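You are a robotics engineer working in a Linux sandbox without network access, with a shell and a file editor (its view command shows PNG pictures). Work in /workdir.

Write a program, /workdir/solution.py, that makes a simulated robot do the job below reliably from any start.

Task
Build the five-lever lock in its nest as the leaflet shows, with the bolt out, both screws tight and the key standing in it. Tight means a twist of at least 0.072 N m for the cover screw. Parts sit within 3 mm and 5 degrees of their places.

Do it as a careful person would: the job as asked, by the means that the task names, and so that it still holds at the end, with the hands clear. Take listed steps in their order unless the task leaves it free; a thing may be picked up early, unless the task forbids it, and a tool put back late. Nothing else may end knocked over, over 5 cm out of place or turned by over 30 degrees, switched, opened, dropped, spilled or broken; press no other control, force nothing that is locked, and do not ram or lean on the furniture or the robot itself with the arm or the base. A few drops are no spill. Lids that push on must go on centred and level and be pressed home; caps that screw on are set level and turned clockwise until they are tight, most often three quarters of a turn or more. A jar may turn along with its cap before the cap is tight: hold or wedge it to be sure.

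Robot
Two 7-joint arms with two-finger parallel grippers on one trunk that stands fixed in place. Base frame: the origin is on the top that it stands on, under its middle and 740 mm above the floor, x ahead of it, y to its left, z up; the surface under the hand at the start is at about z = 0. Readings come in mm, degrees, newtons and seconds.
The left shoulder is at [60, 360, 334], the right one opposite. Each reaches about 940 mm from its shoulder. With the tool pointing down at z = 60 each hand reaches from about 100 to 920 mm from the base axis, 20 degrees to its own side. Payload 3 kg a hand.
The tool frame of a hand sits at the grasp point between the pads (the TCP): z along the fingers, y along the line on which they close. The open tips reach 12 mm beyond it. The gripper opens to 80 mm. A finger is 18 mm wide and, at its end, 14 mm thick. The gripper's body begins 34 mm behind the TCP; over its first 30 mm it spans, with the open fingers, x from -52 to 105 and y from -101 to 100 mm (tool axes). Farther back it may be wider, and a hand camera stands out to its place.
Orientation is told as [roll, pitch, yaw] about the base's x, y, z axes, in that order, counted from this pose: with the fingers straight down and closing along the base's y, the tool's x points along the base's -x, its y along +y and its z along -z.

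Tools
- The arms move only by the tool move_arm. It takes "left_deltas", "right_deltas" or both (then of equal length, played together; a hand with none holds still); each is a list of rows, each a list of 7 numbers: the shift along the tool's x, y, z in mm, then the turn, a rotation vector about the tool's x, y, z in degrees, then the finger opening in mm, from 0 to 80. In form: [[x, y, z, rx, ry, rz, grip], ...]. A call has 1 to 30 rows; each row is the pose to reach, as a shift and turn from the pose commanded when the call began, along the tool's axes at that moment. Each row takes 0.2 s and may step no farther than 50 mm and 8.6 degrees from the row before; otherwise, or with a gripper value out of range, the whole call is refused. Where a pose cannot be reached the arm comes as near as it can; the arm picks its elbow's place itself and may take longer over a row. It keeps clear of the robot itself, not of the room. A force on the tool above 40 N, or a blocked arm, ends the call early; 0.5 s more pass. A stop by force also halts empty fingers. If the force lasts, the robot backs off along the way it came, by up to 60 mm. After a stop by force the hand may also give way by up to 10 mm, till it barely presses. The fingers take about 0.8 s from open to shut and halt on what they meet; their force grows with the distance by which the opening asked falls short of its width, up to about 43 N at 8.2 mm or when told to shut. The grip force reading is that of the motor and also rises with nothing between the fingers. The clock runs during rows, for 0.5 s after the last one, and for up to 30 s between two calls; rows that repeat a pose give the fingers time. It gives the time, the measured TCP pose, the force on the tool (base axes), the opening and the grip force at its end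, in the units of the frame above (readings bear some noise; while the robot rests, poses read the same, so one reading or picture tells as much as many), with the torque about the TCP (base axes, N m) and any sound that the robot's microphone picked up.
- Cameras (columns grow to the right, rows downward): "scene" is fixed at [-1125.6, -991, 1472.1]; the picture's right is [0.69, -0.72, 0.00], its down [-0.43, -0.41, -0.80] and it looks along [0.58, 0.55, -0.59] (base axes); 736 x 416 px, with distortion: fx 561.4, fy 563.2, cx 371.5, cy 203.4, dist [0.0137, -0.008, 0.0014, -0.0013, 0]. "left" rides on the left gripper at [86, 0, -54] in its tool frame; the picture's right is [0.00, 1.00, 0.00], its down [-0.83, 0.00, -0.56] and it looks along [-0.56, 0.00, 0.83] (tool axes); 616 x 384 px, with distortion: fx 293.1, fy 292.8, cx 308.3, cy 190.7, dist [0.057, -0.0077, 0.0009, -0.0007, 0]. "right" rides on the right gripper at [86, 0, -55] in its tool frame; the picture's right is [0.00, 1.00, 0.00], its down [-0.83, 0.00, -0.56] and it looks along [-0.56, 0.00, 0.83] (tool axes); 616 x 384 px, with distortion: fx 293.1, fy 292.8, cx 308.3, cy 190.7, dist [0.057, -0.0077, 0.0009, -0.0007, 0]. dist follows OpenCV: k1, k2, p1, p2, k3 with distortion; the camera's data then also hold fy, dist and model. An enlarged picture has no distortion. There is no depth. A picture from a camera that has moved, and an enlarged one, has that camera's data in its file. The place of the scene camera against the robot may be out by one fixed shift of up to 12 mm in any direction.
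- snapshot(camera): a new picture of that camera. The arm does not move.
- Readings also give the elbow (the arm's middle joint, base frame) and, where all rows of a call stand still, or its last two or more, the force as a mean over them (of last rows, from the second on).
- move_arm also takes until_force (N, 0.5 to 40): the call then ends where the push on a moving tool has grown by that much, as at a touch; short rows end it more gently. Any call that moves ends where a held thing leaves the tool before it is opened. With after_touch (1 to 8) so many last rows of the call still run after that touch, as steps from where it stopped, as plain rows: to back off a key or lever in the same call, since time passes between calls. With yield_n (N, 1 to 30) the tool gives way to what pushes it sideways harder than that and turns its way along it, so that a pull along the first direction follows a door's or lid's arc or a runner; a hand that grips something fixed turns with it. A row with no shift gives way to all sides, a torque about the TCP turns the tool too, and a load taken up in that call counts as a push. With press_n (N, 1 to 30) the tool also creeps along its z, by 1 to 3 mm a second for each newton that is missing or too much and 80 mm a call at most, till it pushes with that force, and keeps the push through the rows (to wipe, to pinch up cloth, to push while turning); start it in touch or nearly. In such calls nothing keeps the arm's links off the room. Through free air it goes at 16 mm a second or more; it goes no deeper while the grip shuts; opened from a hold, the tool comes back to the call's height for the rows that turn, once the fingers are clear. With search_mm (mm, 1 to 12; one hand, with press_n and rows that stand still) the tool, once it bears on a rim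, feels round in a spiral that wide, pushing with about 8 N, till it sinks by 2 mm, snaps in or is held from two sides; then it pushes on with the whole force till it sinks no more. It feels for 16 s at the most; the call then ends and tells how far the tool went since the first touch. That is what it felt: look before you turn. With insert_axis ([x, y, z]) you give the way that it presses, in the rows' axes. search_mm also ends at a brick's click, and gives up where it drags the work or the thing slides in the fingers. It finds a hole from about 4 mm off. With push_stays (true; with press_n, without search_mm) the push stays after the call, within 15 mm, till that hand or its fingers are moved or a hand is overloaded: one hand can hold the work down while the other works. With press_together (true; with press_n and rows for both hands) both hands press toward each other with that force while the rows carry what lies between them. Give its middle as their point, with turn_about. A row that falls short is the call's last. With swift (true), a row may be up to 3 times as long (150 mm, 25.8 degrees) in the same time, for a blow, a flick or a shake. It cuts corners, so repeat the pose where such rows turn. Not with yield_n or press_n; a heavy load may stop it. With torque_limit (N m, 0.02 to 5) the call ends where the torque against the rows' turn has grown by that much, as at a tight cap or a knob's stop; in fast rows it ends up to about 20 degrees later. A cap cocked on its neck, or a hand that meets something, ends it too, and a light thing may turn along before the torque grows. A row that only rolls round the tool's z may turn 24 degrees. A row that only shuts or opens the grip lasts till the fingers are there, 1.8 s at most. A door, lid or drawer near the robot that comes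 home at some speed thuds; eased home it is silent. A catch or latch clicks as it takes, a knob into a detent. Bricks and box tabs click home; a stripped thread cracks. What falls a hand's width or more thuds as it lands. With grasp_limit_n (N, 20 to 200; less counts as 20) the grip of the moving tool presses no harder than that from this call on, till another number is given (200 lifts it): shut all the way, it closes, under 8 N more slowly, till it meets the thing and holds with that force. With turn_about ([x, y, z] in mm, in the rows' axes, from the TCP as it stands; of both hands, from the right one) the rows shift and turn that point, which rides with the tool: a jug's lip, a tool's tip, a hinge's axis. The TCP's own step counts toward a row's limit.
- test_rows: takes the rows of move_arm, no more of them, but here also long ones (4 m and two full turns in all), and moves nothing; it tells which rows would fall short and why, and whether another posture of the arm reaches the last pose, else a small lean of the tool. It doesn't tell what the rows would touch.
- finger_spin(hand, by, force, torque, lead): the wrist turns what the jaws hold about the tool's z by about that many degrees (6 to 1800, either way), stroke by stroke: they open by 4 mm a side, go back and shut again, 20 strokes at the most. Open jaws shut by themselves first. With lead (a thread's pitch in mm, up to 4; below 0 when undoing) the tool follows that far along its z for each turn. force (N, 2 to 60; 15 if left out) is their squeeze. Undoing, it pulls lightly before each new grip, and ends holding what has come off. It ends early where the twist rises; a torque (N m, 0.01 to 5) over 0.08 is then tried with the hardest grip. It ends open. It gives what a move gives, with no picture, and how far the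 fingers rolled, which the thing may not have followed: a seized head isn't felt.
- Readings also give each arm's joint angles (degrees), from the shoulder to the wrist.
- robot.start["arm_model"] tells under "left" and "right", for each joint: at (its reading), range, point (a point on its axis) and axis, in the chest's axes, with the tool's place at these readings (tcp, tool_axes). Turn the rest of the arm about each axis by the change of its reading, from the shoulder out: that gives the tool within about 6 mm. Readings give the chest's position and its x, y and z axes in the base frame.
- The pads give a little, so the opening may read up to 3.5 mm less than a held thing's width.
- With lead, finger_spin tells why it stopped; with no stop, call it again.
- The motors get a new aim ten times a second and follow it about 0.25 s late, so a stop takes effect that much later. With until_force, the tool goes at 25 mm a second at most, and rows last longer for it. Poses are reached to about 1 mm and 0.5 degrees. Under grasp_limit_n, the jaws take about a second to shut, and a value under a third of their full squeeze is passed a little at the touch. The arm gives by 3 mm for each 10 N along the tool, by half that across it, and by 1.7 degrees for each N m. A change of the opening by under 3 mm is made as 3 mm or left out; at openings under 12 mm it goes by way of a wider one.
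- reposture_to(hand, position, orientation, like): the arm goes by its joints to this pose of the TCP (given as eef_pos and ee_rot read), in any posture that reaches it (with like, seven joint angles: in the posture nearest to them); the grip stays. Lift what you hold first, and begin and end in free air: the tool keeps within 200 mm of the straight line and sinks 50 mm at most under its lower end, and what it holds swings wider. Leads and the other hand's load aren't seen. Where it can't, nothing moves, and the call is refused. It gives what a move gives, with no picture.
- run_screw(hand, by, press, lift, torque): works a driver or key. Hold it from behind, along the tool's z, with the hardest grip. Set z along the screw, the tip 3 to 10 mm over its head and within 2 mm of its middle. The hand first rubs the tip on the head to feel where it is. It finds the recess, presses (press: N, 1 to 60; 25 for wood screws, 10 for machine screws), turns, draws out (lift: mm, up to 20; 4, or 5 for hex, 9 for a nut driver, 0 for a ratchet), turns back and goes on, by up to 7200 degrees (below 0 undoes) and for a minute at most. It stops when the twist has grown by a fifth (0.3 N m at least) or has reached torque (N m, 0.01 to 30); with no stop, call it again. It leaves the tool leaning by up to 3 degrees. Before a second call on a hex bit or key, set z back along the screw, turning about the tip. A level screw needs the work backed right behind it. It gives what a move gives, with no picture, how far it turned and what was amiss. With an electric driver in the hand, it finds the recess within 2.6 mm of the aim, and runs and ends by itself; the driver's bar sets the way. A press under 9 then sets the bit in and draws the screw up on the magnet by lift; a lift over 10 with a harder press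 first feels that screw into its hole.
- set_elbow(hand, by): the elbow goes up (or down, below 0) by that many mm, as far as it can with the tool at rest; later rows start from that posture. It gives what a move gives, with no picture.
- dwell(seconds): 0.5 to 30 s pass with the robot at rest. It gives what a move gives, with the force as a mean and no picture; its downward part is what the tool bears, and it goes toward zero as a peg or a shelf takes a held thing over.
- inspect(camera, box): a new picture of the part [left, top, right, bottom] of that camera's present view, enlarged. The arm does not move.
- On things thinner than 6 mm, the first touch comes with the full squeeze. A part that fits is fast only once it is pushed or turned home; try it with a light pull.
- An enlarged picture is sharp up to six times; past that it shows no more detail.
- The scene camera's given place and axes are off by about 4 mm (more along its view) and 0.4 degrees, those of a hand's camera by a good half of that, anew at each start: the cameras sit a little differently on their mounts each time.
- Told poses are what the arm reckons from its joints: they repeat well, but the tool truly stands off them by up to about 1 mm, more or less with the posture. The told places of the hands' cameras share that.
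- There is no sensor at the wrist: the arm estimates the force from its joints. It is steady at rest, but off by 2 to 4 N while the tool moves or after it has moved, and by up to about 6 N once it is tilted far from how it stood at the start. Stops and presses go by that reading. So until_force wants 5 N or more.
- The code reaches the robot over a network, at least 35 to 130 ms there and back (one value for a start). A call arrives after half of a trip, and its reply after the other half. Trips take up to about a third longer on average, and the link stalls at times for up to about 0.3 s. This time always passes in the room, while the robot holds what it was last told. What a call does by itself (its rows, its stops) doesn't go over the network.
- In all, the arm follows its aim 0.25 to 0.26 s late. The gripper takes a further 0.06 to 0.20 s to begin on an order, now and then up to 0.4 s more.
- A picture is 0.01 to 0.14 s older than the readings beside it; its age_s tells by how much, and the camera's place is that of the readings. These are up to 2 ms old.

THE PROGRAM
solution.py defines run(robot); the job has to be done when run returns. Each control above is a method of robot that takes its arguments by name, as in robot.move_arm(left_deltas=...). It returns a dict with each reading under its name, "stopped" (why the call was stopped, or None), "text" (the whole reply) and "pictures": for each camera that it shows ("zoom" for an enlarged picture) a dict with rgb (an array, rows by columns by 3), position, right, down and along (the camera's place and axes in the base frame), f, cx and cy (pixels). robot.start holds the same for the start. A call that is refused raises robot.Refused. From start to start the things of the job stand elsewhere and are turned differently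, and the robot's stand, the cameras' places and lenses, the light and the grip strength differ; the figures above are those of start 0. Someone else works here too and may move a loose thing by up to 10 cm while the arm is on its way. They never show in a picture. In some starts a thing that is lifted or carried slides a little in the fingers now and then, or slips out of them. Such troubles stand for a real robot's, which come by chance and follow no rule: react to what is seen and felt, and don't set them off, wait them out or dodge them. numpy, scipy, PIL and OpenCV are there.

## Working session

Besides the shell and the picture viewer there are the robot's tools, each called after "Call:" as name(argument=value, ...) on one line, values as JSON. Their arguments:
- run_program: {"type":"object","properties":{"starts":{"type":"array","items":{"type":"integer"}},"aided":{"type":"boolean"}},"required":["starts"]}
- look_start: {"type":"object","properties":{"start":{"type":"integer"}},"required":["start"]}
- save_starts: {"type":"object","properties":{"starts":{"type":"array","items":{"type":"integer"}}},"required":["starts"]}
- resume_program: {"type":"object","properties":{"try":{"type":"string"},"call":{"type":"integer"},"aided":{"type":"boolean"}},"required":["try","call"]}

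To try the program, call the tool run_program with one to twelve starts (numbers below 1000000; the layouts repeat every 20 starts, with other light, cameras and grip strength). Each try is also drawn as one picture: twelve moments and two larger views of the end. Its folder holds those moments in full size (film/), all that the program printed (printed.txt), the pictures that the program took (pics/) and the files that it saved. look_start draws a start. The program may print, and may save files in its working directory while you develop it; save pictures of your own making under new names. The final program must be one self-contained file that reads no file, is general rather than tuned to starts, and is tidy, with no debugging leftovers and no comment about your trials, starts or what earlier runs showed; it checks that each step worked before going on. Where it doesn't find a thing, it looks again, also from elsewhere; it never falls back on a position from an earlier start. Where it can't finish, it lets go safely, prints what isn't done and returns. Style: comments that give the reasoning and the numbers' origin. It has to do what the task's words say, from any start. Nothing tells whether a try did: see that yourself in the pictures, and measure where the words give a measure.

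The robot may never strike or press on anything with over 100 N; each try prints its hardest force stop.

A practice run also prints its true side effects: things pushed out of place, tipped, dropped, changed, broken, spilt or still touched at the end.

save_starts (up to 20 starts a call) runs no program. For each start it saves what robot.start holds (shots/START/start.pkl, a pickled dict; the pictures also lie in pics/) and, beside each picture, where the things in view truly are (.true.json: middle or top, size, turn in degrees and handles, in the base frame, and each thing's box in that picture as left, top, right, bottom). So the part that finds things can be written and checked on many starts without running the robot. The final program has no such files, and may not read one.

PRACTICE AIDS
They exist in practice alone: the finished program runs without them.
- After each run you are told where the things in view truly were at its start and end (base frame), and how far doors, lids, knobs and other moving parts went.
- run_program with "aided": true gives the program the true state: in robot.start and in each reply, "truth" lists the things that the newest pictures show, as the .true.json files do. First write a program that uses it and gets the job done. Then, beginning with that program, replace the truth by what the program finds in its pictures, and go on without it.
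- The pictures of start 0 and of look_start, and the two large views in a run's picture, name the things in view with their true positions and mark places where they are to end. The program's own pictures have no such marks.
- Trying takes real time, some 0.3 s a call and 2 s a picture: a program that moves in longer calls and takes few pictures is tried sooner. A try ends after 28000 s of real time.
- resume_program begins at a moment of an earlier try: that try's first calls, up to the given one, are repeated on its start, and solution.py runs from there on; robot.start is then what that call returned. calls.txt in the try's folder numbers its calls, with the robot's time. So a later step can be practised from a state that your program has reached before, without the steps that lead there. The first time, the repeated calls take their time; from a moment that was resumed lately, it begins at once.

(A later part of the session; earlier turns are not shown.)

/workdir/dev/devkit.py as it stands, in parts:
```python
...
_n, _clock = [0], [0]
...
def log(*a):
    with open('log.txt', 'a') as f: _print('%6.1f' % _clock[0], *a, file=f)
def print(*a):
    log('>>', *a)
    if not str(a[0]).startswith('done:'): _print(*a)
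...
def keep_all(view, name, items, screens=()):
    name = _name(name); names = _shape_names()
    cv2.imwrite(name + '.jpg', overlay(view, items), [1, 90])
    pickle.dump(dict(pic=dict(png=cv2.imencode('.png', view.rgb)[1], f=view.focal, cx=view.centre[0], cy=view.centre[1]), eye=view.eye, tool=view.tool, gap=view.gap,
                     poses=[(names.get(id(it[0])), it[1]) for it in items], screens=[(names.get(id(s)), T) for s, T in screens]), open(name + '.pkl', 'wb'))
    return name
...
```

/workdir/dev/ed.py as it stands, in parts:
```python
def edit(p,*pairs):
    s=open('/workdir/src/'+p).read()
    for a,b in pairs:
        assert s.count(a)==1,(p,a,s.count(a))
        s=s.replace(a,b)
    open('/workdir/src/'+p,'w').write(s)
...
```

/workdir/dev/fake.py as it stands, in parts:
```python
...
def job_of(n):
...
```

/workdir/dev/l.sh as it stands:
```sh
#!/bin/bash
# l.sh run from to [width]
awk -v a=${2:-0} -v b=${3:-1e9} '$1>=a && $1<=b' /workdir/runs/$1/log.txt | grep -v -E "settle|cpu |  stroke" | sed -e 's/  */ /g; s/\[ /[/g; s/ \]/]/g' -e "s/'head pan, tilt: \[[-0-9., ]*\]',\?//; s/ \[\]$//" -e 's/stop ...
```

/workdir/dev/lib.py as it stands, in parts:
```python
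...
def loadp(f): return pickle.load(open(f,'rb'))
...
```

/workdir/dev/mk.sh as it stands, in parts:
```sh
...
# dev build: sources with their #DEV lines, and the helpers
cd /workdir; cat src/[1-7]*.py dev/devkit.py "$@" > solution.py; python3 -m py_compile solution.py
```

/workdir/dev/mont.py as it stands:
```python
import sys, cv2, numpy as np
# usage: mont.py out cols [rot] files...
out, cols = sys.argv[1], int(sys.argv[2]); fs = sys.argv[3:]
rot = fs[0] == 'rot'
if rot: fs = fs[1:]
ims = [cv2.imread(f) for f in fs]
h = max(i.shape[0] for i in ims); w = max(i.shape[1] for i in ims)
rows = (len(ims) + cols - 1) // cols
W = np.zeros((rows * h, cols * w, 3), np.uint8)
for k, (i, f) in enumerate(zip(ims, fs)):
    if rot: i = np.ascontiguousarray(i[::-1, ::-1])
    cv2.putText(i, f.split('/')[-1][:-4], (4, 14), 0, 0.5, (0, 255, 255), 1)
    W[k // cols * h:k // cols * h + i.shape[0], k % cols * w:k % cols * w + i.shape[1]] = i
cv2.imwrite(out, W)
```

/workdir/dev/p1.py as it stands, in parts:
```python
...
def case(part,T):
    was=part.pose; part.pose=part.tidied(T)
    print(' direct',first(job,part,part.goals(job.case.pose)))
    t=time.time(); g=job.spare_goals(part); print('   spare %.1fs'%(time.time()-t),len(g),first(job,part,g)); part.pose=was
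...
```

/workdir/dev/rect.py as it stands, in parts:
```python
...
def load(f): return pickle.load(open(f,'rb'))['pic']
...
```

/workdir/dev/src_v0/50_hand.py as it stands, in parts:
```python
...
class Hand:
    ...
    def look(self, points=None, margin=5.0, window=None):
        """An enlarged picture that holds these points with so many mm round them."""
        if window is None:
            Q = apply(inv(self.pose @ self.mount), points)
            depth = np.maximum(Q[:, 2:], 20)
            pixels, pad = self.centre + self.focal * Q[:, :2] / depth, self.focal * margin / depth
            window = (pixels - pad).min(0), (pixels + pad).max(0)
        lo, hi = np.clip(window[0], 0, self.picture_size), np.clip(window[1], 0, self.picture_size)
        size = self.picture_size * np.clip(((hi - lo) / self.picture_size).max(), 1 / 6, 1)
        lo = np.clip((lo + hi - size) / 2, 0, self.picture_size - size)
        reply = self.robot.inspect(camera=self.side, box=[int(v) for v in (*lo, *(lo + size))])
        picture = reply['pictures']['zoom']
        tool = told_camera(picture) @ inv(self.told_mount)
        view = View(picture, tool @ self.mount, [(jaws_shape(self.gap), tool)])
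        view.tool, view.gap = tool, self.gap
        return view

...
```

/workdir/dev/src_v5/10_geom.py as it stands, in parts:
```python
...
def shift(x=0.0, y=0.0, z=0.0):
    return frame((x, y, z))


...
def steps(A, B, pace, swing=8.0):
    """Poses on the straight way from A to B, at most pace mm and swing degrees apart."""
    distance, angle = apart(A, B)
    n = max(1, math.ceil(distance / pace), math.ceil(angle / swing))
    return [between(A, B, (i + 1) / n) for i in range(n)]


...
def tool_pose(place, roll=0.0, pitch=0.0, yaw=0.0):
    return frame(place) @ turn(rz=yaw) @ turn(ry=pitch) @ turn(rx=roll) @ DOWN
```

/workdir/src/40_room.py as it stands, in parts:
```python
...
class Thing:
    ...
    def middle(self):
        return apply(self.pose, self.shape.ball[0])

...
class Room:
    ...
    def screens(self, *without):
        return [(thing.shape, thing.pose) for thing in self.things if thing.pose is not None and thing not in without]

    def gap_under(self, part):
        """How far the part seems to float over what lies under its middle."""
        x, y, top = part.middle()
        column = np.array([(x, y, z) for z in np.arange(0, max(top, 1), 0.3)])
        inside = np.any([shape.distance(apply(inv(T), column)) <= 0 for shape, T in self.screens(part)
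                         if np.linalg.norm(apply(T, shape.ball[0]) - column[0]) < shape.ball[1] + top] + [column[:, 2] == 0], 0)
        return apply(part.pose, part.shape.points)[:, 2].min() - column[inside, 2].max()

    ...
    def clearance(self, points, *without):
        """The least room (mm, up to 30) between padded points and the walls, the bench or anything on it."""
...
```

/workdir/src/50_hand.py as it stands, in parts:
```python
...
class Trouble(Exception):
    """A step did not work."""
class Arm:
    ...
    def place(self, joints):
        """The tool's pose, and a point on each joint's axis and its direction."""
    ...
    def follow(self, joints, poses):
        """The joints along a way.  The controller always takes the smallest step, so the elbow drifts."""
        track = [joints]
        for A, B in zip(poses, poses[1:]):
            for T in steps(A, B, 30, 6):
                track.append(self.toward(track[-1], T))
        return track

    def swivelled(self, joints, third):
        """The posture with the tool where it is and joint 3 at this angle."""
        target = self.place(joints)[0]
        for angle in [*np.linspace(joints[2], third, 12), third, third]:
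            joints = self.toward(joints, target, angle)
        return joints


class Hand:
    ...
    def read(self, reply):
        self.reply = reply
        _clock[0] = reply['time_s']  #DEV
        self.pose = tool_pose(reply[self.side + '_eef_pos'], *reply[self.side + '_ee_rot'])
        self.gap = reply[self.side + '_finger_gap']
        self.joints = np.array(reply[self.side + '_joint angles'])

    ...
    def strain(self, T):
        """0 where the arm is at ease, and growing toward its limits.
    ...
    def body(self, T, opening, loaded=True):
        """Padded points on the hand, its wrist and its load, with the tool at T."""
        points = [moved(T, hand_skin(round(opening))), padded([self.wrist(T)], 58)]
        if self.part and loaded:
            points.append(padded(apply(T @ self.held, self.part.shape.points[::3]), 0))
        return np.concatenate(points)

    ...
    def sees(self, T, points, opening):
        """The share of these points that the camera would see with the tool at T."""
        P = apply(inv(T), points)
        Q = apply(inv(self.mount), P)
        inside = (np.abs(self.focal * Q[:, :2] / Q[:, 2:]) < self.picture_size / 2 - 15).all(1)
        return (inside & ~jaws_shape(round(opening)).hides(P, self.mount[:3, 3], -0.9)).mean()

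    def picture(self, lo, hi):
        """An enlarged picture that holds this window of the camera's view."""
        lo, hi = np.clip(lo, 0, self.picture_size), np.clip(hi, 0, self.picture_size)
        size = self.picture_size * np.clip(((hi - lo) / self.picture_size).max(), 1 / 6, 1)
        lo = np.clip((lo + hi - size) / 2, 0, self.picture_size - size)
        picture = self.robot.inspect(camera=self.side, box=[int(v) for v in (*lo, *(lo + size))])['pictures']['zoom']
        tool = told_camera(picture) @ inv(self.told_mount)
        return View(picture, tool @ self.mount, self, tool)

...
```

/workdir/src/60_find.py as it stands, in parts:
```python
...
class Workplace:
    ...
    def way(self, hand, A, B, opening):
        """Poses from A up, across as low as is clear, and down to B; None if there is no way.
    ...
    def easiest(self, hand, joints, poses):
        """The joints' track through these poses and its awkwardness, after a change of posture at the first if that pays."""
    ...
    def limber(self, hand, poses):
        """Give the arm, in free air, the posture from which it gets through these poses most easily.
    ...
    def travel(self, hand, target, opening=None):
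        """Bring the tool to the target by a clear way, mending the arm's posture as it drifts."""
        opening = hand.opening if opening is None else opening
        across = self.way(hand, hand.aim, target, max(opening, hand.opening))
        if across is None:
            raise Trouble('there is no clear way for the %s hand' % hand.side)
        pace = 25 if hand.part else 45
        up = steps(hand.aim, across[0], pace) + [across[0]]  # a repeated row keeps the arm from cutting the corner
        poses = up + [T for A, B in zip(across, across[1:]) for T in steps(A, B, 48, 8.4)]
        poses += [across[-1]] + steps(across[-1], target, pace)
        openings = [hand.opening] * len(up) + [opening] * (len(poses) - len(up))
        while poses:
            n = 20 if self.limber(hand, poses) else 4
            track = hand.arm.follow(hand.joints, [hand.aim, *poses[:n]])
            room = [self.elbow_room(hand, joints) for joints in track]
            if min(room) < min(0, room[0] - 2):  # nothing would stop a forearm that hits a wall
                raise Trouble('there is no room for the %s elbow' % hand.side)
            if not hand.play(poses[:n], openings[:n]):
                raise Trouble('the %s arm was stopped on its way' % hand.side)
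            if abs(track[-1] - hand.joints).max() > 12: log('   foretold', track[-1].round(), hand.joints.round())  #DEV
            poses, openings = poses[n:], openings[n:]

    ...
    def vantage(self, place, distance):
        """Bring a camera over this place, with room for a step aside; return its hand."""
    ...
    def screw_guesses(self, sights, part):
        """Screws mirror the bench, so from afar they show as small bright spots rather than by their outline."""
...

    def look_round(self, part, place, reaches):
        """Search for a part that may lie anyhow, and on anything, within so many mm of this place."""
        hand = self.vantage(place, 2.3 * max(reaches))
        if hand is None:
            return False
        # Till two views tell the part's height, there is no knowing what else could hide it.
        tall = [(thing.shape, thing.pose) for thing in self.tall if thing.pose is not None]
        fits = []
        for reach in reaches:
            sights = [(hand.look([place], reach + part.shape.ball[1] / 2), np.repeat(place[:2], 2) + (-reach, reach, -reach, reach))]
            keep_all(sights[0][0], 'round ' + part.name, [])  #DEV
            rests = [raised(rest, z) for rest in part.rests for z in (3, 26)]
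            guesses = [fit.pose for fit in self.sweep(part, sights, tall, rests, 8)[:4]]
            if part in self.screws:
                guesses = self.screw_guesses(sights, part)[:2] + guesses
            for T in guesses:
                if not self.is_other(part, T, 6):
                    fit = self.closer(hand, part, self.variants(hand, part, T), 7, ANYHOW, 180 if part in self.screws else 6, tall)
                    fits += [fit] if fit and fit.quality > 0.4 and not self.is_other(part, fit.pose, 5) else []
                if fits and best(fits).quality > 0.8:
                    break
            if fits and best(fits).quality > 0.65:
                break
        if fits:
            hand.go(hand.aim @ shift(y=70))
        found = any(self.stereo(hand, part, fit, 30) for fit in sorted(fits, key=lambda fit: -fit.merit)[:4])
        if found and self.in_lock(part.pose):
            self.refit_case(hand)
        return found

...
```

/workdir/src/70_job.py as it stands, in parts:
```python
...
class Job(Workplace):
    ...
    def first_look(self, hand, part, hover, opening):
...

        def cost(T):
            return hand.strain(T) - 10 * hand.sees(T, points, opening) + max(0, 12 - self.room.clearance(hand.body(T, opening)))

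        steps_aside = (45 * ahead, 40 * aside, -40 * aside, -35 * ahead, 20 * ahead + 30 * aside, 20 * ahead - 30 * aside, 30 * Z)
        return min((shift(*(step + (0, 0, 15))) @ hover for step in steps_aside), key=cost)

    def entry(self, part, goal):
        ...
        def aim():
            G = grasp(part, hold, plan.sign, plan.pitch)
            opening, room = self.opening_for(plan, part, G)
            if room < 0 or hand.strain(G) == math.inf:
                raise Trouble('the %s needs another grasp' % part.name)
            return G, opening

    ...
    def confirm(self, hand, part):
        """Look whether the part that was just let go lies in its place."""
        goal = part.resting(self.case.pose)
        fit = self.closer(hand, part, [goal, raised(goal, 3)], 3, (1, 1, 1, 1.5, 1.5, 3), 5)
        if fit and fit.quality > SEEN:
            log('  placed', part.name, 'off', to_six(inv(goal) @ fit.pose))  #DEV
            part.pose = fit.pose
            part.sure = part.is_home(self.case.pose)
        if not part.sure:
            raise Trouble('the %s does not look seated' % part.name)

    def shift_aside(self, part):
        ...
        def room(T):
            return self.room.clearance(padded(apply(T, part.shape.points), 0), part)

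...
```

```bash
cd /workdir; dev/l.sh 050_start133 0 900 150 | grep -A400 "put in screw 1" | grep -v -E "spots|limber|foretold|_screw_1 q" | cut -c1-170 | head -70
```

```text
 80.3 ===== put in screw 1 t 80.3
 80.3 plan screw 1 left hold (0, 0, 1.5) pitch 15 yaw 74 -> 30 lean 15 cost 12.2 room 2.3 2.4 [343.29 -328.1 4.5 -20.13 75.12 25.31]
 80.3 test left  row 10, 11, 12, 13, 14, 15, 16, 17, 18, 19, 20, 21, 22, 23, 24, 25, 26, 27, 28, 29, 30 (row 10: meets the robot's body; short by 45.0
 80.3 test left  row 13, 14, 15, 16, 17 (row 13: meets the robot's body; short by 42.0 mm
 80.3 plan screw 1 left hold (0, 0, 1.5) pitch 0 yaw 74 -> 0 lean 0 cost 12.6 room 1.4 2.4 [343.8 -330. 4.5 0. 77. 0.]
 80.3 test left  row 13, 14, 15, 16, 17, 18, 19, 20, 21, 22, 23, 24, 25, 26, 27, 28, 29, 30 (row 13: meets the robot's body; short by 42.0 mm; another
 80.3 test left  row 16, 17 (row 16: meets the robot's body; short by 42.0 mm
 80.3 plan screw 1 left hold (0, 0, 1.5) pitch 15 yaw -128 -> -180 lean 15 cost 15.5 room 1.2 2.4 [343.8 -330. 4.5 0. 77. 0.]
 80.3 test left  row 7, 8, 9, 10, 11, 12, 13, 14 (row 7: meets the other arm; short by 46.0 mm;AP)
 80.3 test left  row 7, 8, 9, 10 (row 7: meets the other arm; short by 46.0 mm
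 80.3 plan screw 1 right hold (0, -2, -3.7) pitch 50 yaw -16 -> -60 lean 50 cost 16.7 room 0.9 1.9 [343.29 -328.1 4.5 -20.13 75.12 25.31]
 113.4 018_screw_1_stereo q 0.73 [241.47 -355.52 4.85 -49.58 65.19 62.35] flat
 119.6 grip short 0.5 off [-0.17 0.27 -0.77] right [245.5 -360.1 15.6] miss [0.74 0.07 0.34] F [1.5, 1.5, 2.5] gap 15.0 21.1 q [12 22 -14 157 18 53 -6
 124.2 019_screw_1_held q 0.61 [344.56 -328.12 10.31 -12.36 77.76 30.52] change [0.34 0.8 0. 0.6 8.85 0.53]
 128.0 ! right [343.1 -335. 15.1] miss [0.9 -0.1 1.94] F [1.4, 0.3, 2.7] gap 15.0 20.7 q [4 26 -14 148 49 59 1] [ "TOUCH row 5
 152.1 026_screw_1_stereo q 0.73 [341.48 -328.03 4.69 -21.43 74.92 26.91] flat
 152.1 plan screw 1 right hold (0, 0, 1.5) pitch 50 yaw 32 -> 90 lean 27 cost 1.7 room 2.3 2.2 
 159.0 >> the screw 1 is not where it was
 205.4 040_screw_1_stereo q 0.74 [262.49 -343.52 5.72 -20.46 75.16 25.67] flat
 205.4 plan screw 1 left hold (0, 0, 1.5) pitch 15 yaw -150 -> 180 lean 15 cost 7.0 room 2.6 2.4 [343.8 -330. 4.5 0. 77. 0.]
 224.2 test left  row 11, 12, 13, 14, 15, 16, 17, 18 (row 11: meets the other arm; short by 78.0 mm;AP)
 224.2 test left  row 11, 12, 13, 14 (row 11: meets the other arm; short by 78.0 mm;AP)
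 224.2 plan screw 1 right hold (0, 0, -3.7) pitch 50 yaw -60 -> -60 lean 50 cost 13.7 room 2.1 1.9 [343.29 -328.1 4.5 -20.13 75.12 25.31]
 234.2 042_screw_1_stereo q 0.76 [262.74 -344.52 6.41 -20.4 75.11 25.64] flat
 240.8 grip short 0.0 off [0.1 -0.42 -0.22] right [260.6 -348.8 16.] miss [-0.3 -0.3 -0.05] F [-0.3, -1.7, 2.6] gap 15.0 21.5 q [-30 21 12 161 38 47 3
 243.8 ! right [334.7 -333.7 33.7] miss [-6.9 -1.31 12.48] F [1.1, 1.1, 0.9] gap 0.0 33.0 q [-27 21 14 152 38 53 11] [ 'stopped in row 6 (right hand):
 243.8 >> the screw 1 slipped out of the fingers
 269.0 049_screw_1_stereo q 0.76 [297.65 -336.42 5.14 -19.16 75.37 24.06] flat
 269.0 plan screw 1 right hold (0, 0, 1.5) pitch 50 yaw 7 -> 90 lean 27 cost 7.7 room 2.4 2.2 
 278.2 051_screw_1_stereo q 0.74 [297.66 -336.34 3.81 -18.91 75.46 23.73] flat
 284.6 grip short 0.4 off [-0.57 -0.11 0.18] right [302.3 -335.4 14.8] miss [0.24 -0.08 -0.6] F [0.8, 1.6, 2.3] gap 8.0 30.7 q [32 28 -22 146 13 60 -1
 293.1 PRACTICE DROP screw 1 [-25.88 -10.99 67.86 -27.03 24.68 153.54]
 294.5 >> practice drop of the screw 1
 305.8 054_screw_1_stereo q 0.82 [290.24 139.69 38.06 -53.93 62.94 67.79] flat
 305.8 055_case q 0.95 [302.95 98.47 0.43 0.04 -0.08 -89.79] change [-0.2 0.01 0.15 0.02 -0.05 0.12]
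 305.8 plan screw 1 right hold (0, 0, 1.5) pitch 50 yaw 81 -> 90 lean 27 cost 1.9 room 2.2 2.3 
 316.2 057_screw_1_stereo q 0.91 [289.58 140.03 33.11 -53.88 62.97 67.73] flat
 320.8 ! right [291. 145.1 47.5] miss [0.7 0.5 3.7] F [1.1, -0.8, 2.3] gap 23.8 0.1 q [53 60 23 74 -25 102 0] [ "TOUCH row 6
 322.2 ! right [290.3 144.8 47.6] miss [-0.7 -0.3 3.54] F [0.9, -2.0, 2.7] gap 23.8 0.0 q [53 60 23 74 -25 102 0] [ "TOUCH row 4
 322.2 >> the fingers met something above the screw 1
 362.9 067_screw_1_stereo q 0.40 [281.24 89.85 -0.25 2.09 76.98 -2.63] flat
 362.9 068_screw_1_stereo q 0.40 [281.15 89.61 -2.01 1.86 76.98 -2.34] flat
 362.9 069_screw_1_stereo q 0.40 [281.17 89.62 -1.9 1.91 76.98 -2.41] flat
 362.9 070_screw_1_stereo q 0.41 [281.07 90.03 -0.99 -0.49 77. 0.61] flat
 389.0 076_screw_1_stereo q 0.61 [333.08 235.33 12.12 5.01 10.48 0.48] TILTED (flat 0.12)
 389.0 plan screw 1 left hold (0, 0, 1.5) pitch 15 yaw 1 -> -30 lean 4 cost 3.0 room 2.0 8.3 
 411.1 078_screw_1_stereo q 0.63 [333.7 234.95 9.94 8.04 -7.05 -0.57] TILTED (flat 0.26)
 414.9 ! left [332.7 232.7 27.3] miss [-0.54 -0.51 4.24] F [-0.2, -1.1, 1.7] gap 23.4 0.0 q [22 13 3 160 -3 24 28] [ "TOUCH row 4
 416.1 ! left [332.7 232.6 27.3] miss [0. -0.1 4.69] F [-0.5, -1.4, 1.9] gap 23.4 0.1 q [22 13 3 160 -3 24 28] [ "TOUCH row 3
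 416.1 >> the fingers met something above the screw 1
 437.6 084_screw_1_stereo q 0.62 [332.2 234.54 13.03 180. 0.46 -0.03] flat
 470.6 drag screw 1 right [0. 36. 0.] from [330.49 234.31 37.03] yaw 0 lean 0
 486.5 pressed right [330.2 233.9 32.5] miss [-1.05 -0.42 1.31] F [-0.9, -0.5, -1.2] gap 0.3 0.1 q [50 45 16 101 -18 36 77]
 489.1 dragged right [329.6 269.8 32.6] miss [-0.6 -0.1 1.6] F [0.2, -2.4, 0.1] gap 0.3 0.0 q [53 49 16 92 -18 41 77]
 500.1 088_screw_1_stereo q 0.65 [332.43 235.2 12.35 -179.98 -0.02 0.09] flat
 500.1 >> no hand can grasp the screw 1
 538.7 091_screw_1_stereo q 0.61 [332.71 234.37 15.64 -180. -0.33 0.02] flat
 538.7 plan screw 1 right hold (0, 0, 1.5) pitch 40 yaw 180 -> -150 lean 13 cost 10.4 room 1.7 1.0 [367.3 -61.56 5.45 145.1 38.88 -72.35]
 538.7 uneasy right 16.6 [67. 39. 1. 104. -67. 41. -58.]
 538.7 uneasy right 16.6 [67. 39. 1. 104. -67. 41. -58.]
 538.7 plan screw 1 right hold (0, 0, 1.5) pitch 45 yaw 158 -> -150 lean 8 cost 14.7 room 1.1 2.4 [367.3 -61.56 5.45 145.1 38.88 -72.35]
 538.7 uneasy right 7.6 [69. 44. 3. 96. -57. 61. -47.]
 538.7 uneasy right 7.6 [69. 44. 3. 96. -57. 61. -47.]
 538.7 plan screw 1 right hold (0, 0, 1.5) pitch 40 yaw 158 -> -150 lean 13 cost 16.4 room 1.1 1.0 [367.3 -61.56 5.45 145.1 38.88 -72.35]
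 538.7 uneasy right 3.0 [64. 43. 8. 97. -56. 59. -49.]
 538.7 uneasy right 3.0 [64. 43. 8. 97. -56. 59. -49.]
 538.7 plan screw 1 right hold (0, 0, 1.5) pitch 40 yaw -158 -> -150 lean 13 cost 17.6 room 1.1 1.0 [367.3 -61.56 5.45 145.1 38.88 -72.35]
 538.7 uneasy right 0.4 [83. 33. -14. 117. -81. 23. -54.]
 538.7 test right  row 2, 3, 4, 5, 6 (row 2: the arm is stretched; short by 2.0 mm;AP)
 538.7 plan screw 1 left hold (0, 0, 1.5) pitch 40 yaw -158 -> -150 lean 13 cost 21.0 room 0.9 1.0 [367.3 -61.56 5.45 145.1 38.88 -72.35]
```

```bash
cd /workdir; export OPENBLAS_NUM_THREADS=1; python3 dev/mont.py /tmp/m.png 2 runs/050_start133/056*.jpg runs/050_start133/057*.jpg runs/050_start133/058*.jpg runs/050_start133/062*.jpg runs/050_start133/076*.jpg runs/050_start133/067*.jpg; cat > /tmp/b.py <<'E'
exec(open('dev/lib.py').read())
rows=[]
for f in sorted(glob.glob('runs/0[45]*_start*/*_stereo.pkl')):
    d=os.path.dirname(f); n=int(os.path.basename(f)[:3]); name=os.path.basename(f)[4:-11]
    g=f'{d}/{n-1:03d}_{name}.pkl'
    if not os.path.exists(g): continue
    a,b=loadp(g),loadp(f)
    if not b['poses']: continue
    P=b['poses'][0][1][:3,3]; ra,rb=P-a['eye'][:3,3],P-b['eye'][:3,3]
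    ang=np.degrees(np.arccos(ra@rb/np.linalg.norm(ra)/np.linalg.norm(rb)))
    if 'screw' in name and P[2]<10 or ang<8: rows.append((ang,f[5:],P[2],(a['eye']-b['eye'])[:3,3].round()))
for r in sorted(rows,key=lambda r:r[0])[:22]: print('%.1f'%r[0],r[1],'%.1f'%r[2],r[3])
z=np.array([(r[0],r[2]) for r in rows if 'screw' in r[1] and r[2]<10]); print(len(z))
for lo,hi in ((0,6),(6,12),(12,16),(16,20),(20,40)):
    k=(z[:,0]>=lo)&(z[:,0]<hi); print(lo,hi,k.sum(),z[k,1].mean().round(2) if k.any() else '',z[k,1].std().round(2) if k.any() else '')
E
python3 /tmp/b.py
```

```text
0.7 050_start128/039_screw_1_stereo.pkl 46.6 [-1.  1. 45.]
0.9 049_start132/060_screw_1_stereo.pkl 3.7 [-0. -0. 45.]
1.1 050_start133/057_screw_1_stereo.pkl 33.1 [ 2. -1. 46.]
1.2 049_start131/067_screw_1_stereo.pkl -1.9 [ 0. -1. 46.]
2.4 050_start135/051_screw_1_stereo.pkl 5.1 [-1.  0. 46.]
5.3 041_start37/038_key_stereo.pkl 2.7 [-0. 34. 14.]
6.3 046_start100/010_bolt_stereo.pkl -1.0 [-2. -1. 42.]
6.3 049_start140/047_black_lever_stereo.pkl 13.0 [ 0. -1. 44.]
6.4 049_start140/041_blue_lever_stereo.pkl 13.0 [ 0.  0. 44.]
6.4 046_start100/034_blue_lever_stereo.pkl 13.4 [-0.  1. 45.]
6.5 049_start140/036_blue_lever_stereo.pkl 13.2 [ 0. -0. 44.]
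6.5 040_start0/013_bolt_stereo.pkl 0.1 [ 0. -1. 46.]
6.7 049_start140/012_bolt_stereo.pkl 0.2 [-0.  0. 46.]
6.8 040_start5/013_bolt_stereo.pkl 0.2 [-1.  1. 45.]
7.0 046_start100/040_black_lever_stereo.pkl 13.1 [ 2. -1. 45.]
7.3 049_start131/033_blue_lever_stereo.pkl 13.4 [-1.  0. 44.]
7.4 049_start131/039_black_lever_stereo.pkl 13.1 [-1.  1. 44.]
9.1 041_start22/049_screw_1_stereo.pkl -5.4 [  0. -70.  -1.]
9.2 041_start27/135_screw_1_stereo.pkl 4.1 [  0. -71.   0.]
9.2 041_start22/073_screw_1_stereo.pkl -6.2 [  1. -71.   0.]
9.5 050_start128/103_screw_1_stereo.pkl 3.6 [-34.   2.  15.]
10.6 041_start22/065_screw_1_stereo.pkl -5.2 [  1. -70.   0.]
196
0 6 3 2.31 3.0
6 12 24 2.19 4.77
12 16 93 4.55 2.24
16 20 66 4.97 2.42
20 40 10 5.0 2.11
```

View /tmp/m.png

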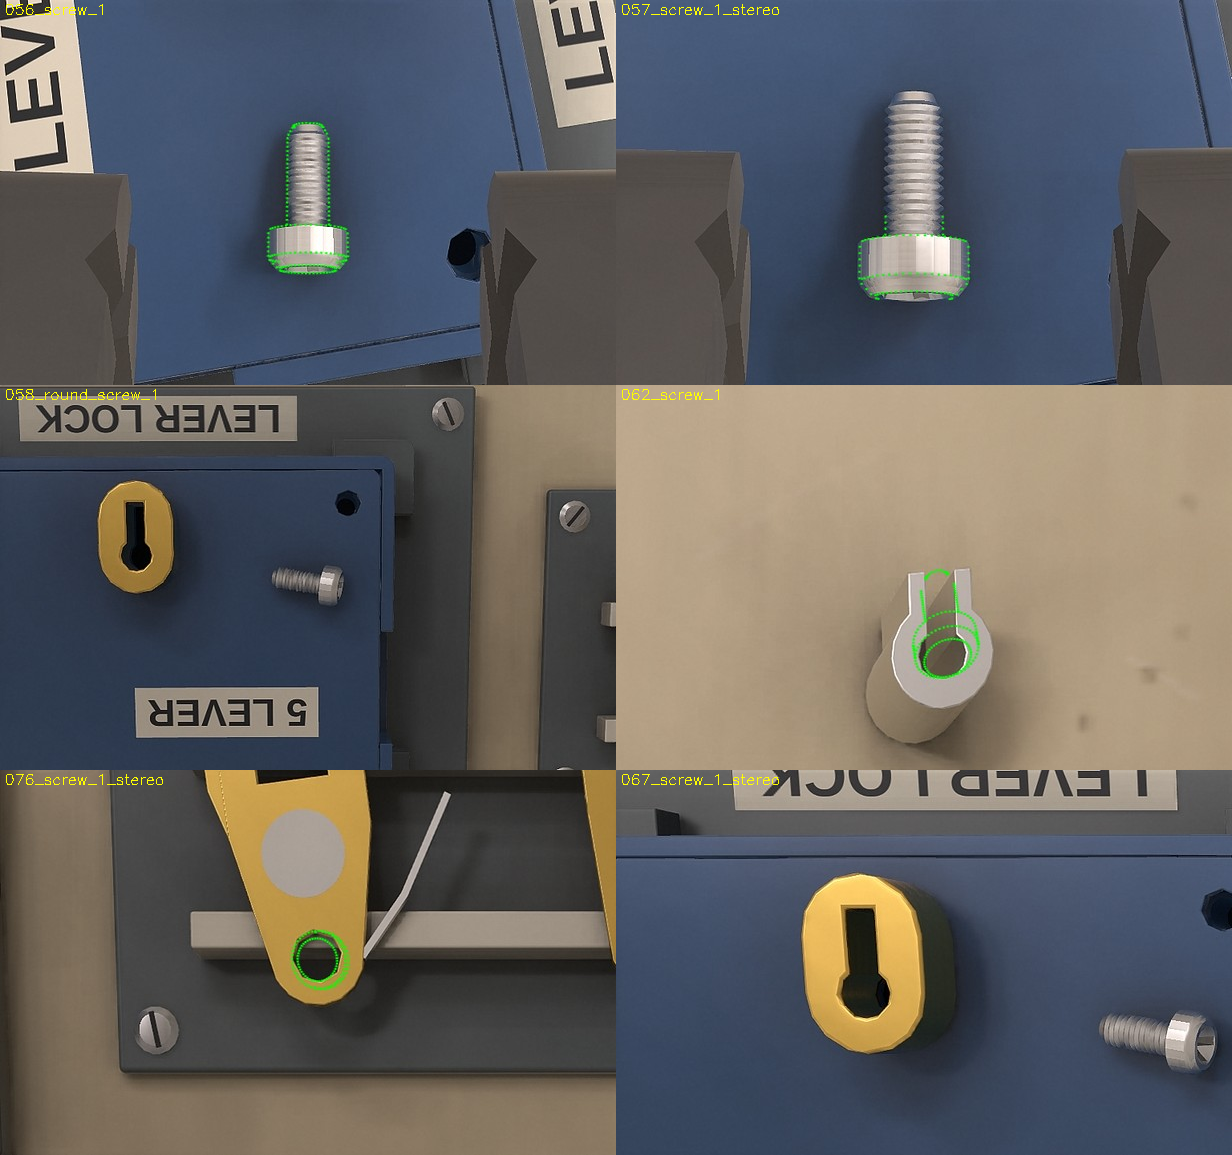

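```bash
cd /workdir; dev/l.sh 050_start128 0 800 150 | grep -A400 "put in screw 1" | grep -v -E "spots|limber|foretold|_screw_1 q|uneasy|test " | cut -c1-160 | head -52; echo; dev/l.sh 050_start135 0 900 150 | grep -A400 "put in screw 1" | grep -E "DROP|>>|drag|pressed|stereo" | cut -c1-140 | head -50
```

```text
 72.6 ===== put in screw 1 t 72.6
 72.6 plan screw 1 left hold (0, 0, 1.5) pitch 50 yaw 120 -> 150 lean 27 cost 2.3 room 2.3 2.2 
 84.0 awkward left 2.2 [34. 31. 31. 132. -160. 32. -28.]
 85.8 015_screw_1_stereo q 0.81 [310.83 -146.48 3.95 -76.9 46.81 96.54] flat
 92.3 grip short -0.2 off [-0.53 -0.2 -0.14] left [308.7 -141.9 15.1] miss [-0.02 0.49 -0.] F [-1.6, -0.6, -1.7] gap 8.2 20.9 q [0 59 52 128 -164 38 -
 96.5 awkward left 2.4 [7. 40. 47. 132. -149. 26. -56.]
 102.1 PRACTICE DROP screw 1 [-15.29 -57.19 65.99 5.37 1.36 -121.55]
 103.5 >> practice drop of the screw 1
 135.8 021_screw_1_stereo q 0.78 [245.52 112.41 17.33 -4.96 5.41 -0.27] TILTED (flat 0.25)
 135.8 022_case q 0.91 [302.69 98.04 -0.19 0.1 0.1 -89.88] change [0.09 0.26 -0.48 0.02 -0.08 0.02]
 135.8 plan screw 1 right hold (0, 0, 1.5) pitch 15 yaw -179 -> -180 lean 20 cost 2.7 room 2.9 6.5 
 154.7 024_screw_1_stereo q 0.87 [248. 112.51 20.35 -0.98 3.65 -0.57] TILTED (flat 0.36)
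 160.7 grip short -0.3 off [-0.33 0.09 0.29] right [247.3 112.6 31.4] miss [-0.25 -0.1 0.15] F [-1.5, -0.3, 2.4] gap 8.2 22.6 q [55 29 12 132 -55 24 -
 164.6 PRACTICE DROP screw 1 [-5.68 54.49 65.49 -0.3 -0.05 89.95]
 166.0 >> practice drop of the screw 1
 191.3 030_screw_1_stereo q 0.66 [357.1 103.42 19.01 0.27 0.03 -0.] TILTED (flat 0.32)
 191.3 031_case q 0.92 [302.47 97.61 0.47 0.05 0.04 -89.97] change [0.43 -0.23 0.66 0.01 -0.07 -0.09]
 191.3 plan screw 1 right hold (0, 0, 1.5) pitch 0 yaw 0 -> 0 lean 0 cost 2.2 room 2.8 7.1 
 199.9 033_screw_1_stereo q 0.63 [355.05 103.66 22.49 0.49 0.46 0.01] TILTED (flat 0.45)
 206.3 grip short 0.3 off [-0.04 -0.27 -0.21] right [355.1 103.3 32.2] miss [0.04 -0.28 -0.12] F [-0.1, 0.3, 1.5] gap 8.2 22.5 q [63 32 -5 126 8 23 52
 209.8 PRACTICE DROP screw 1 [25.9 3.97 64.34 -0.18 0.56 90.17]
 211.1 >> practice drop of the screw 1
 220.9 036_screw_1_stereo q 0.95 [307.15 71.23 43.95 -0.35 0.06 -0.02] TILTED (flat 0.27)
 220.9 037_case q 0.94 [302.66 97.68 0.58 0.09 0.03 -90.01] change [-0.06 0.19 0.11 0.03 0.02 -0.04]
 220.9 plan screw 1 right hold (0, 0, 1.5) pitch 50 yaw 0 -> 0 lean 50 cost 0.2 room 9.7 7.1 
 228.6 039_screw_1_stereo q 0.90 [307.96 70.99 46.63 -2.12 -8.81 0.21] TILTED (flat 0.32)
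 235.5 grip short -0.3 off [-0.18 0.38 0.4] right [310.7 71.8 58.3] miss [-0.19 0.36 -0.15] F [0.4, -0.3, 1.7] gap 8.2 21.2 q [49 38 -1 109 35 75 26]
 239.1 PRACTICE DROP screw 1 [-57.16 -6.38 118. -0.09 -0.28 89.96]
 240.5 >> practice drop of the screw 1
 272.2 048_screw_1_stereo q 0.58 [333.09 235.5 12.32 4.84 9.47 0.41] TILTED (flat 0.14)
 272.2 plan screw 1 right hold (0, 0, 1.5) pitch 15 yaw 1 -> 0 lean 5 cost 2.2 room 2.6 8.2 
 279.9 050_screw_1_stereo q 0.65 [333.21 235.04 11.42 6.98 -9.74 -0.52] TILTED (flat 0.36)
 284.4 ! right [333.6 233.5 26.4] miss [0.09 -0.15 3.72] F [-0.9, -0.3, 2.4] gap 23.0 0.3 q [62 45 0 99 26 40 41] ["TOUCH row 5
 285.9 ! right [333.5 233.6 26.4] miss [-0.1 0.1 3.66] F [-1.5, -0.3, 2.6] gap 23.0 0.1 q [62 45 0 99 26 40 41] ["TOUCH row 4
 285.9 >> the fingers met something above the screw 1
 307.5 056_screw_1_stereo q 0.66 [332.54 235.77 14.57 -179.99 -0.03 0.01] flat
 307.5 plan screw 1 right hold (0, 0, 1.5) pitch 40 yaw 180 -> -150 lean 13 cost 10.2 room 1.3 1.0 [337.3 -61.56 5.45 145.1 38.88 -72.35]
 307.5 plan screw 1 right hold (0, 0, 1.5) pitch 15 yaw 0 -> 30 lean 15 cost 10.3 room 2.1 2.2 [340. -60. 4.2 173.87 46.59 -0.]
 342.9 058_screw_1_stereo q 0.54 [333.65 235.47 8.47 179.99 0.01 -0.06] flat
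 342.9 >> the screw 1 needs another grasp
 346.9 drag screw 1 right [27. 46.77 0.] from [332.19 234.81 32.23] yaw -150 lean 0
 388.0 pressed right [332.3 234.9 28.7] miss [0.11 0.09 0.23] F [-0.2, 0.0, 2.3] gap 0.0 15.4 q [42 48 26 100 -31 39 -126]
 391.6 dragged right [359.7 281.6 26.9] miss [0.4 -0.07 -0.3] F [-1.0, -1.4, 2.0] gap 0.0 15.0 q [44 56 26 84 -30 46 -129]
 416.8 064_screw_1_stereo q 0.66 [332.42 235.78 13.85 -179.99 0.01 0.04] flat
 416.8 plan screw 1 right hold (0, 0, 1.5) pitch 40 yaw 180 -> -150 lean 13 cost 10.6 room 1.0 1.0 [337.3 -61.56 5.45 145.1 38.88 -72.35]
 416.8 plan screw 1 right hold (0, 0, 1.5) pitch 40 yaw 180 -> -150 lean 40 cost 11.2 room 1.0 2.2 [340. -60. 4.2 173.87 46.59 -0.]
 416.8 plan screw 1 right hold (0, 0, 1.5) pitch 15 yaw 0 -> 30 lean 15 cost 11.8 room 1.3 2.2 [340. -60. 4.2 173.87 46.59 -0.]
 471.7 066_screw_1_stereo q 0.54 [333.8 235.04 9.12 179.99 -0. -0.02] flat
 471.7 >> the screw 1 needs another grasp
 475.8 drag screw 1 right [46.77 27. 0.] from [332.8 233.97 32.46] yaw 0 lean 0
 511.0 pressed right [332.5 234.3 27.9] miss [-0.3 0.33 -0.42] F [-0.6, -0.9, 1.6] gap 0.0 6.8 q [74 45 -9 101 11 35 58]
 514.5 dragged right [379.4 260.9 26.] miss [0.13 -0.4 -0.4] F [-1.5, 0.6, 2.0] gap 0.0 7.3 q [70 51 -9 88 11 41 57]

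 200.6 039_screw_1_stereo q 0.80 [168.28 -16.78 3.41 -108.38 7.17 136.04] flat
 240.8 042_screw_1_stereo q 0.81 [248.72 -63.07 5.28 77.13 46.52 -96.94] flat
 252.5 >> the screw 1 slipped out of the fingers
 282.2 049_screw_1_stereo q 0.76 [242.98 -16.26 6.55 -24.8 74.11 31.19] flat
 307.5 051_screw_1_stereo q 0.86 [244.12 -16.25 5.11 -24.2 74.32 30.4] flat
 318.1 >> the screw 1 slipped out of the fingers
 344.5 058_screw_1_stereo q 0.77 [250.77 -9.94 5.01 -30.05 72.89 37.7] flat
 370.9 060_screw_1_stereo q 0.86 [251.67 -9.55 4.83 -29.98 72.88 37.64] flat
 428.5 063_screw_1_stereo q 0.80 [253.09 -63.07 3.94 40.68 69.18 -51.13] flat
 443.4 PRACTICE DROP screw 1 [-2.4 2.81 71.77 -12.99 50.7 116.1]
 444.9 >> practice drop of the screw 1
 467.3 069_screw_1_stereo q 0.53 [283.47 97. 42.24 1.62 100.44 -2.92] TILTED (flat 0.46)
 467.3 >> no hand can grasp the screw 1
 533.5 082_screw_1_stereo q 0.76 [403.43 149.58 4.36 84.52 39.45 -106.21] flat
 556.2 084_screw_1_stereo q 0.85 [402.96 149.32 3.56 84.49 39.49 -106.15] flat
 586.6 087_screw_1_stereo q 0.83 [426.25 -30.75 4.36 -111.83 0.6 140.44] flat
 598.2 PRACTICE DROP screw 1 [-37.97 64.38 51.45 26.05 25.9 -87.68]
 599.7 >> practice drop of the screw 1
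 616.3 090_screw_1_stereo q 0.85 [371.52 136.84 11.62 -0.6 1.24 -0.] TILTED (flat 0.33)
 624.0 092_screw_1_stereo q 0.88 [371.61 136.34 11.55 -1.23 0.2 0.03] TILTED (flat 0.36)
 635.6 PRACTICE DROP screw 1 [57.66 -56.66 44.99 -0.69 -0.63 89.93]
 637.0 >> practice drop of the screw 1
 647.5 095_screw_1_stereo q 0.96 [246.26 40.94 18.77 -0.1 7.39 -0.06] TILTED (flat 0.28)
 660.6 097_screw_1_stereo q 0.90 [245.1 39.59 19.64 -0.58 7.67 -0.08] TILTED (flat 0.33)
 671.2 PRACTICE DROP screw 1 [74.09 2.38 55.31 -2.09 1.54 89.76]
 672.6 >> practice drop of the screw 1
 689.3 100_screw_1_stereo q 0.83 [308.13 24.18 21.52 -4.32 3.03 -0.13] TILTED (flat 0.32)
 714.5 102_screw_1_stereo q 0.89 [307.48 24.42 20.07 4.03 -2.7 -0.12] TILTED (flat 0.26)
 741.5 >> done: put in the screw 1
```

```bash
cd /workdir; cat > /tmp/e.py <<'E'
exec(open('dev/ed.py').read())
edit('70_job.py',
('''        def cost(T):
            return hand.strain(T) - 10 * hand.sees(T, points, opening) + max(0, 12 - self.room.clearance(hand.body(T, opening)))
''','''        def cost(T):
            a, b = ((U @ hand.mount)[:3, 3] - part.middle() for U in (T, hover))
            parallax = math.degrees(math.atan2(np.linalg.norm(np.cross(a, b)), a @ b))
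            return (hand.strain(T) - 10 * hand.sees(T, points, opening) + max(0, 10 - parallax)
                    + max(0, 12 - self.room.clearance(hand.body(T, opening))))
'''))
edit('50_hand.py',
('''        target = self.place(joints)[0]
        for angle''','''        target = self.place(joints)[0]
        if abs(joints[2]) > 90:  # the shoulder has flipped over: joints 1 and 3 turned by half give the same elbow
            joints = joints * (1, -1, 1, 1, 1, 1, 1) + math.copysign(180, joints[2]) * np.array([1, 0, -1, 0, 0, 0, 0])
        for angle'''))
edit('40_room.py',
('''        column = np.array([(x, y, z) for z in np.arange(0, max(top, 1), 0.3)])''','''        column = np.array([(x, y, z) for z in np.arange(0, max(top + 3, 1), 0.3)])'''))
E
python3 /tmp/e.py; export OPENBLAS_NUM_THREADS=1; cat > dev/p6.py <<'E'
exec(open('dev/fake.py').read())
job=job_of(16); h=job.left
q0=np.array([51,41,26,111,-30,34,-84.]); A=h.arm.place(q0)[0]; h.aim=A; h.joints=q0; h.opening=0
B=tool_pose((370,400,480)); across=job.way(h,A,B,80)
up=steps(A,across[0],45)+[across[0]]
poses=up+[T for a,b in zip(across,across[1:]) for T in steps(a,b,48,8.4)]; print(len(poses))
for d in (-26,-15,0,8,15,25):
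    q=h.arm.swivelled(q0,26+d); tr=h.arm.follow(q,[A,*poses]); print(d,[t[:3].round().tolist() for t in tr[::5]],tr[-1].round())
q=np.array([-107,40,133,140,-30,72,-11.]); h.joints=q; h.aim=h.arm.place(q)[0]; print(h.aim[:3,3]); h.opening=80
s=h.arm.swivelled(q,0); print(s.round(), [h.arm.place(x)[0][:3,3].round() for x in np.linspace(q,s,5)])
print(job.easiest(h,q,[h.aim,B])[0])
E
python3 dev/p6.py; grep -h "foretold" runs/049*/log.txt runs/050*/log.txt | sed 's/  */ /g' | cut -c1-120 | head -40
```

```text
28
-26 [[77.0, 37.0, 0.0], [75.0, 28.0, -3.0], [72.0, 20.0, -8.0], [70.0, 12.0, -14.0], [68.0, 3.0, -20.0], [64.0, -6.0, -24.0], [58.0, -15.0, -25.0], [51.0, -24.0, -25.0], [43.0, -32.0, -24.0], [36.0, -39.0, -23.0], [28.0, -44.0, -21.0]] [ 23. -48. -19. 136. -14.  91.   9.]
-15 [[66.0, 38.0, 11.0], [62.0, 29.0, 10.0], [58.0, 20.0, 7.0], [54.0, 11.0, 2.0], [50.0, 3.0, -2.0], [46.0, -6.0, -6.0], [41.0, -14.0, -9.0], [35.0, -22.0, -11.0], [29.0, -30.0, -12.0], [22.0, -36.0, -12.0], [15.0, -42.0, -12.0]] [ 10. -46. -11. 136.  -8.  89.   2.]
0 [[51.0, 41.0, 26.0], [45.0, 32.0, 28.0], [37.0, 22.0, 27.0], [31.0, 13.0, 25.0], [26.0, 3.0, 22.0], [22.0, -6.0, 18.0], [18.0, -14.0, 14.0], [12.0, -22.0, 11.0], [7.0, -29.0, 8.0], [1.0, -36.0, 5.0], [-5.0, -41.0, 3.0]] [-11. -44.   2. 136.   2.  88.  -9.]
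8 [[43.0, 44.0, 34.0], [36.0, 35.0, 37.0], [27.0, 25.0, 37.0], [18.0, 15.0, 38.0], [11.0, 4.0, 37.0], [7.0, -7.0, 32.0], [3.0, -16.0, 28.0], [-1.0, -24.0, 23.0], [-6.0, -31.0, 19.0], [-12.0, -37.0, 16.0], [-18.0, -42.0, 13.0]] [-23. -45.  11. 136.   8.  89. -16.]
15 [[37.0, 48.0, 41.0], [29.0, 39.0, 44.0], [18.0, 29.0, 47.0], [6.0, 18.0, 50.0], [-4.0, 5.0, 52.0], [-8.0, -8.0, 48.0], [-11.0, -18.0, 41.0], [-15.0, -27.0, 35.0], [-19.0, -34.0, 30.0], [-25.0, -40.0, 26.0], [-31.0, -45.0, 21.0]] [-36. -48.  18. 136.  14.  90. -23.]
25 [[29.0, 55.0, 51.0], [20.0, 47.0, 55.0], [7.0, 38.0, 59.0], [-9.0, 28.0, 65.0], [-30.0, 16.0, 78.0], [-68.0, 17.0, 109.0], [-86.0, 27.0, 121.0], [-99.0, 36.0, 128.0], [-110.0, 43.0, 135.0], [-120.0, 49.0, 140.0], [-129.0, 53.0, 145.0]] [-135.   56.  149.  135.  -25.   97.   23.]
[445.72 234.04 356.73]
[ 18. -26.  -0. 142.  -0.  64. -36.] [array([446., 234., 357.]), array([411., 212., 204.]), array([405., 246., 163.]), array([436., 257., 235.]), array([446., 234., 357.])]
0.35670561190136174
 82.7 foretold [ 11. 8. 36. 147. 5. 34. -135.] [ -20. 16. 64. 146. -13. 34. -122.]
 652.2 foretold [ 49. 43. 29. 91. -25. 63. -3.] [ 34. 52. 51. 90. -44. 70. 7.]
 894.5 foretold [ 53. 55. 26. 81. -28. 51. -137.] [ 37. 67. 53. 79. -57. 62. -126.]
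 996.1 foretold [ 55. 54. 25. 81. -26. 50. -138.] [ 38. 65. 50. 79. -54. 60. -126.]
1182.5 foretold [ 54. 54. 24. 82. -26. 50. -138.] [ 40. 63. 46. 80. -50. 58. -128.]
 66.5 foretold [ 61. 38. 18. 111. 18. 29. -92.] [ 50. 40. 28. 111. 5. 28. -84.]
 86.3 foretold [ 62. 28. 11. 133. 117. -27. -50.] [130. 35. -54. 150. 65. 8. 18.]
 106.9 foretold [ 80. 17. -50. 160. 43. 39. -10.] [ 92. 13. -64. 160. 36. 38. -5.]
 414.5 foretold [ 49. 18. 10. 148. -45. 62. -10.] [ 10. 26. 46. 147. -57. 73. -2.]
 841.3 foretold [ 75. 38. -4. 101. 20. 23. -36.] [ 65. 38. 6. 102. 6. 21. -27.]
 395.1 foretold [ 37. 28. 25. 142. -167. 34. -20.] [ 19. 34. 39. 143. -164. 37. -33.]
 142.3 foretold [ 9. -27. 8. 142. 4. 64. -40.] [-107. 40. 133. 140. -30. 72. -11.]
```

```bash
cd /workdir; cat > /tmp/e.py <<'E'
exec(open('dev/ed.py').read())
edit('60_find.py',
('''            n = 20 if self.limber(hand, poses) else 4
''','''            n = 8 if self.limber(hand, poses) else 4  # a few rows at a time: the controller also swerves from the other arm
'''),
('''            keep_all(sights[0][0], 'round ' + part.name, [])  #DEV
''','''            keep_round(sights[0], part, self.room.screens(part))  #DEV
'''),
('''            if part in self.screws:
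                guesses = self.screw_guesses(sights, part)[:2] + guesses
''','''            if part in self.screws:
                guesses = self.screw_guesses(sights, part)[:2] + guesses
'''))
edit('50_hand.py',
('''        picture = self.robot.inspect(camera=self.side, box=[int(v) for v in (*lo, *(lo + size))])['pictures']['zoom']
''','''        reply = self.robot.inspect(camera=self.side, box=[int(v) for v in (*lo, *(lo + size))])
        picture = reply['pictures']['zoom']
        note_truth(reply)  #DEV
'''),
('''        _clock[0] = reply['time_s']  #DEV
''','''        _clock[0] = reply['time_s']; note_truth(reply)  #DEV
'''))
edit('70_job.py',
('''                if not part.sure:
                    self.locate(part)
''','''                if not part.sure:
                    self.locate(part)
'''))
s=open('dev/devkit.py').read()
s+='''
_truth = {}
def note_truth(reply):
    got = collections.defaultdict(list)
    for t in reply.get('truth') or []: got[t['name']].append(np.array(t['centre'], float))
    for k, v in got.items(): _truth[k] = (_clock[0], v)
def true_middles(part):
    word = {'bolt': 'deadbolt', 'cover': 'lock cover', 'key': 'lever key', 'curtain': 'keyhole curtain'}.get(part.name)
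    word = word or ('cover screw' if 'screw' in part.name else part.name.replace(' ', '-dot '))
    t, v = _truth.get(word, (0, []))
    return v if _clock[0] - t < 1e-6 or t >= _last_drop[0] else []
_last_drop = [0]
def keep_round(sight, part, screens):
    name = keep_all(sight[0], 'round ' + part.name, [], screens)
    d = pickle.load(open(name + '.pkl', 'rb')); d.update(area=sight[1], truth=true_middles(part), last=part.pose); pickle.dump(d, open(name + '.pkl', 'wb'))
    log('  ', name, 'truth', *true_middles(part))
def watch_finder():
    """practice only: compare the finder with the truth, and help it out"""
    locate = Workplace.locate
    def checked(self, part):
        _last_drop[0] = _clock[0]; t0 = time.process_time()
        try: locate(self, part)
        except Trouble: pass
        truth = true_middles(part)
        if not truth:
            log('  FINDER no truth')
            if part.pose is None: raise Trouble('not found')
            return
        off = 999 if part.pose is None else min(np.linalg.norm(part.middle() - c) for c in truth)
        log('  FINDER', 'ok' if off < 8 else 'FAILED', part.name, '%.1f' % off, 'truth', *truth, 'cpu %.0f' % (time.process_time() - t0))
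        if off >= 8:
            c = min(truth, key=lambda c: np.linalg.norm(c - self.case.middle()))
            part.pose = None
            if not self.look_round(part, c, (16,), 110): raise Trouble('not found even with help')
    Workplace.locate = checked
def go_on_after_failures():
    build_in = Job.build_in
    def lenient(self, part, task):
        try: build_in(self, part, task)
        except Trouble as t:
            print('GAVE UP', t)
            if part.pose is None: part.pose = shift(900)
    Job.build_in = lenient
'''
open('dev/devkit.py','w').write(s)
edit('60_find.py',
('''    def look_round(self, part, place, reaches):''','''    def look_round(self, part, place, reaches, distance=0):'''),
('''self.vantage(place, 2.3 * max(reaches))''','''self.vantage(place, distance or 2.3 * max(reaches))'''))
E
python3 /tmp/e.py; cat > dev/d2.py <<'E'
DROPS, TIGHTEN, TRIES = {'bolt': 2, 'lever': 1, 'curtain': 3, 'cover': 2, 'screw': 2, 'key': 3}, False, 14
AREA = (85, 105)
Job.last_look = lambda self: None
watch_finder(); go_on_after_failures()
E
dev/mk.sh dev/d2.py
```

```text
(no output)
```

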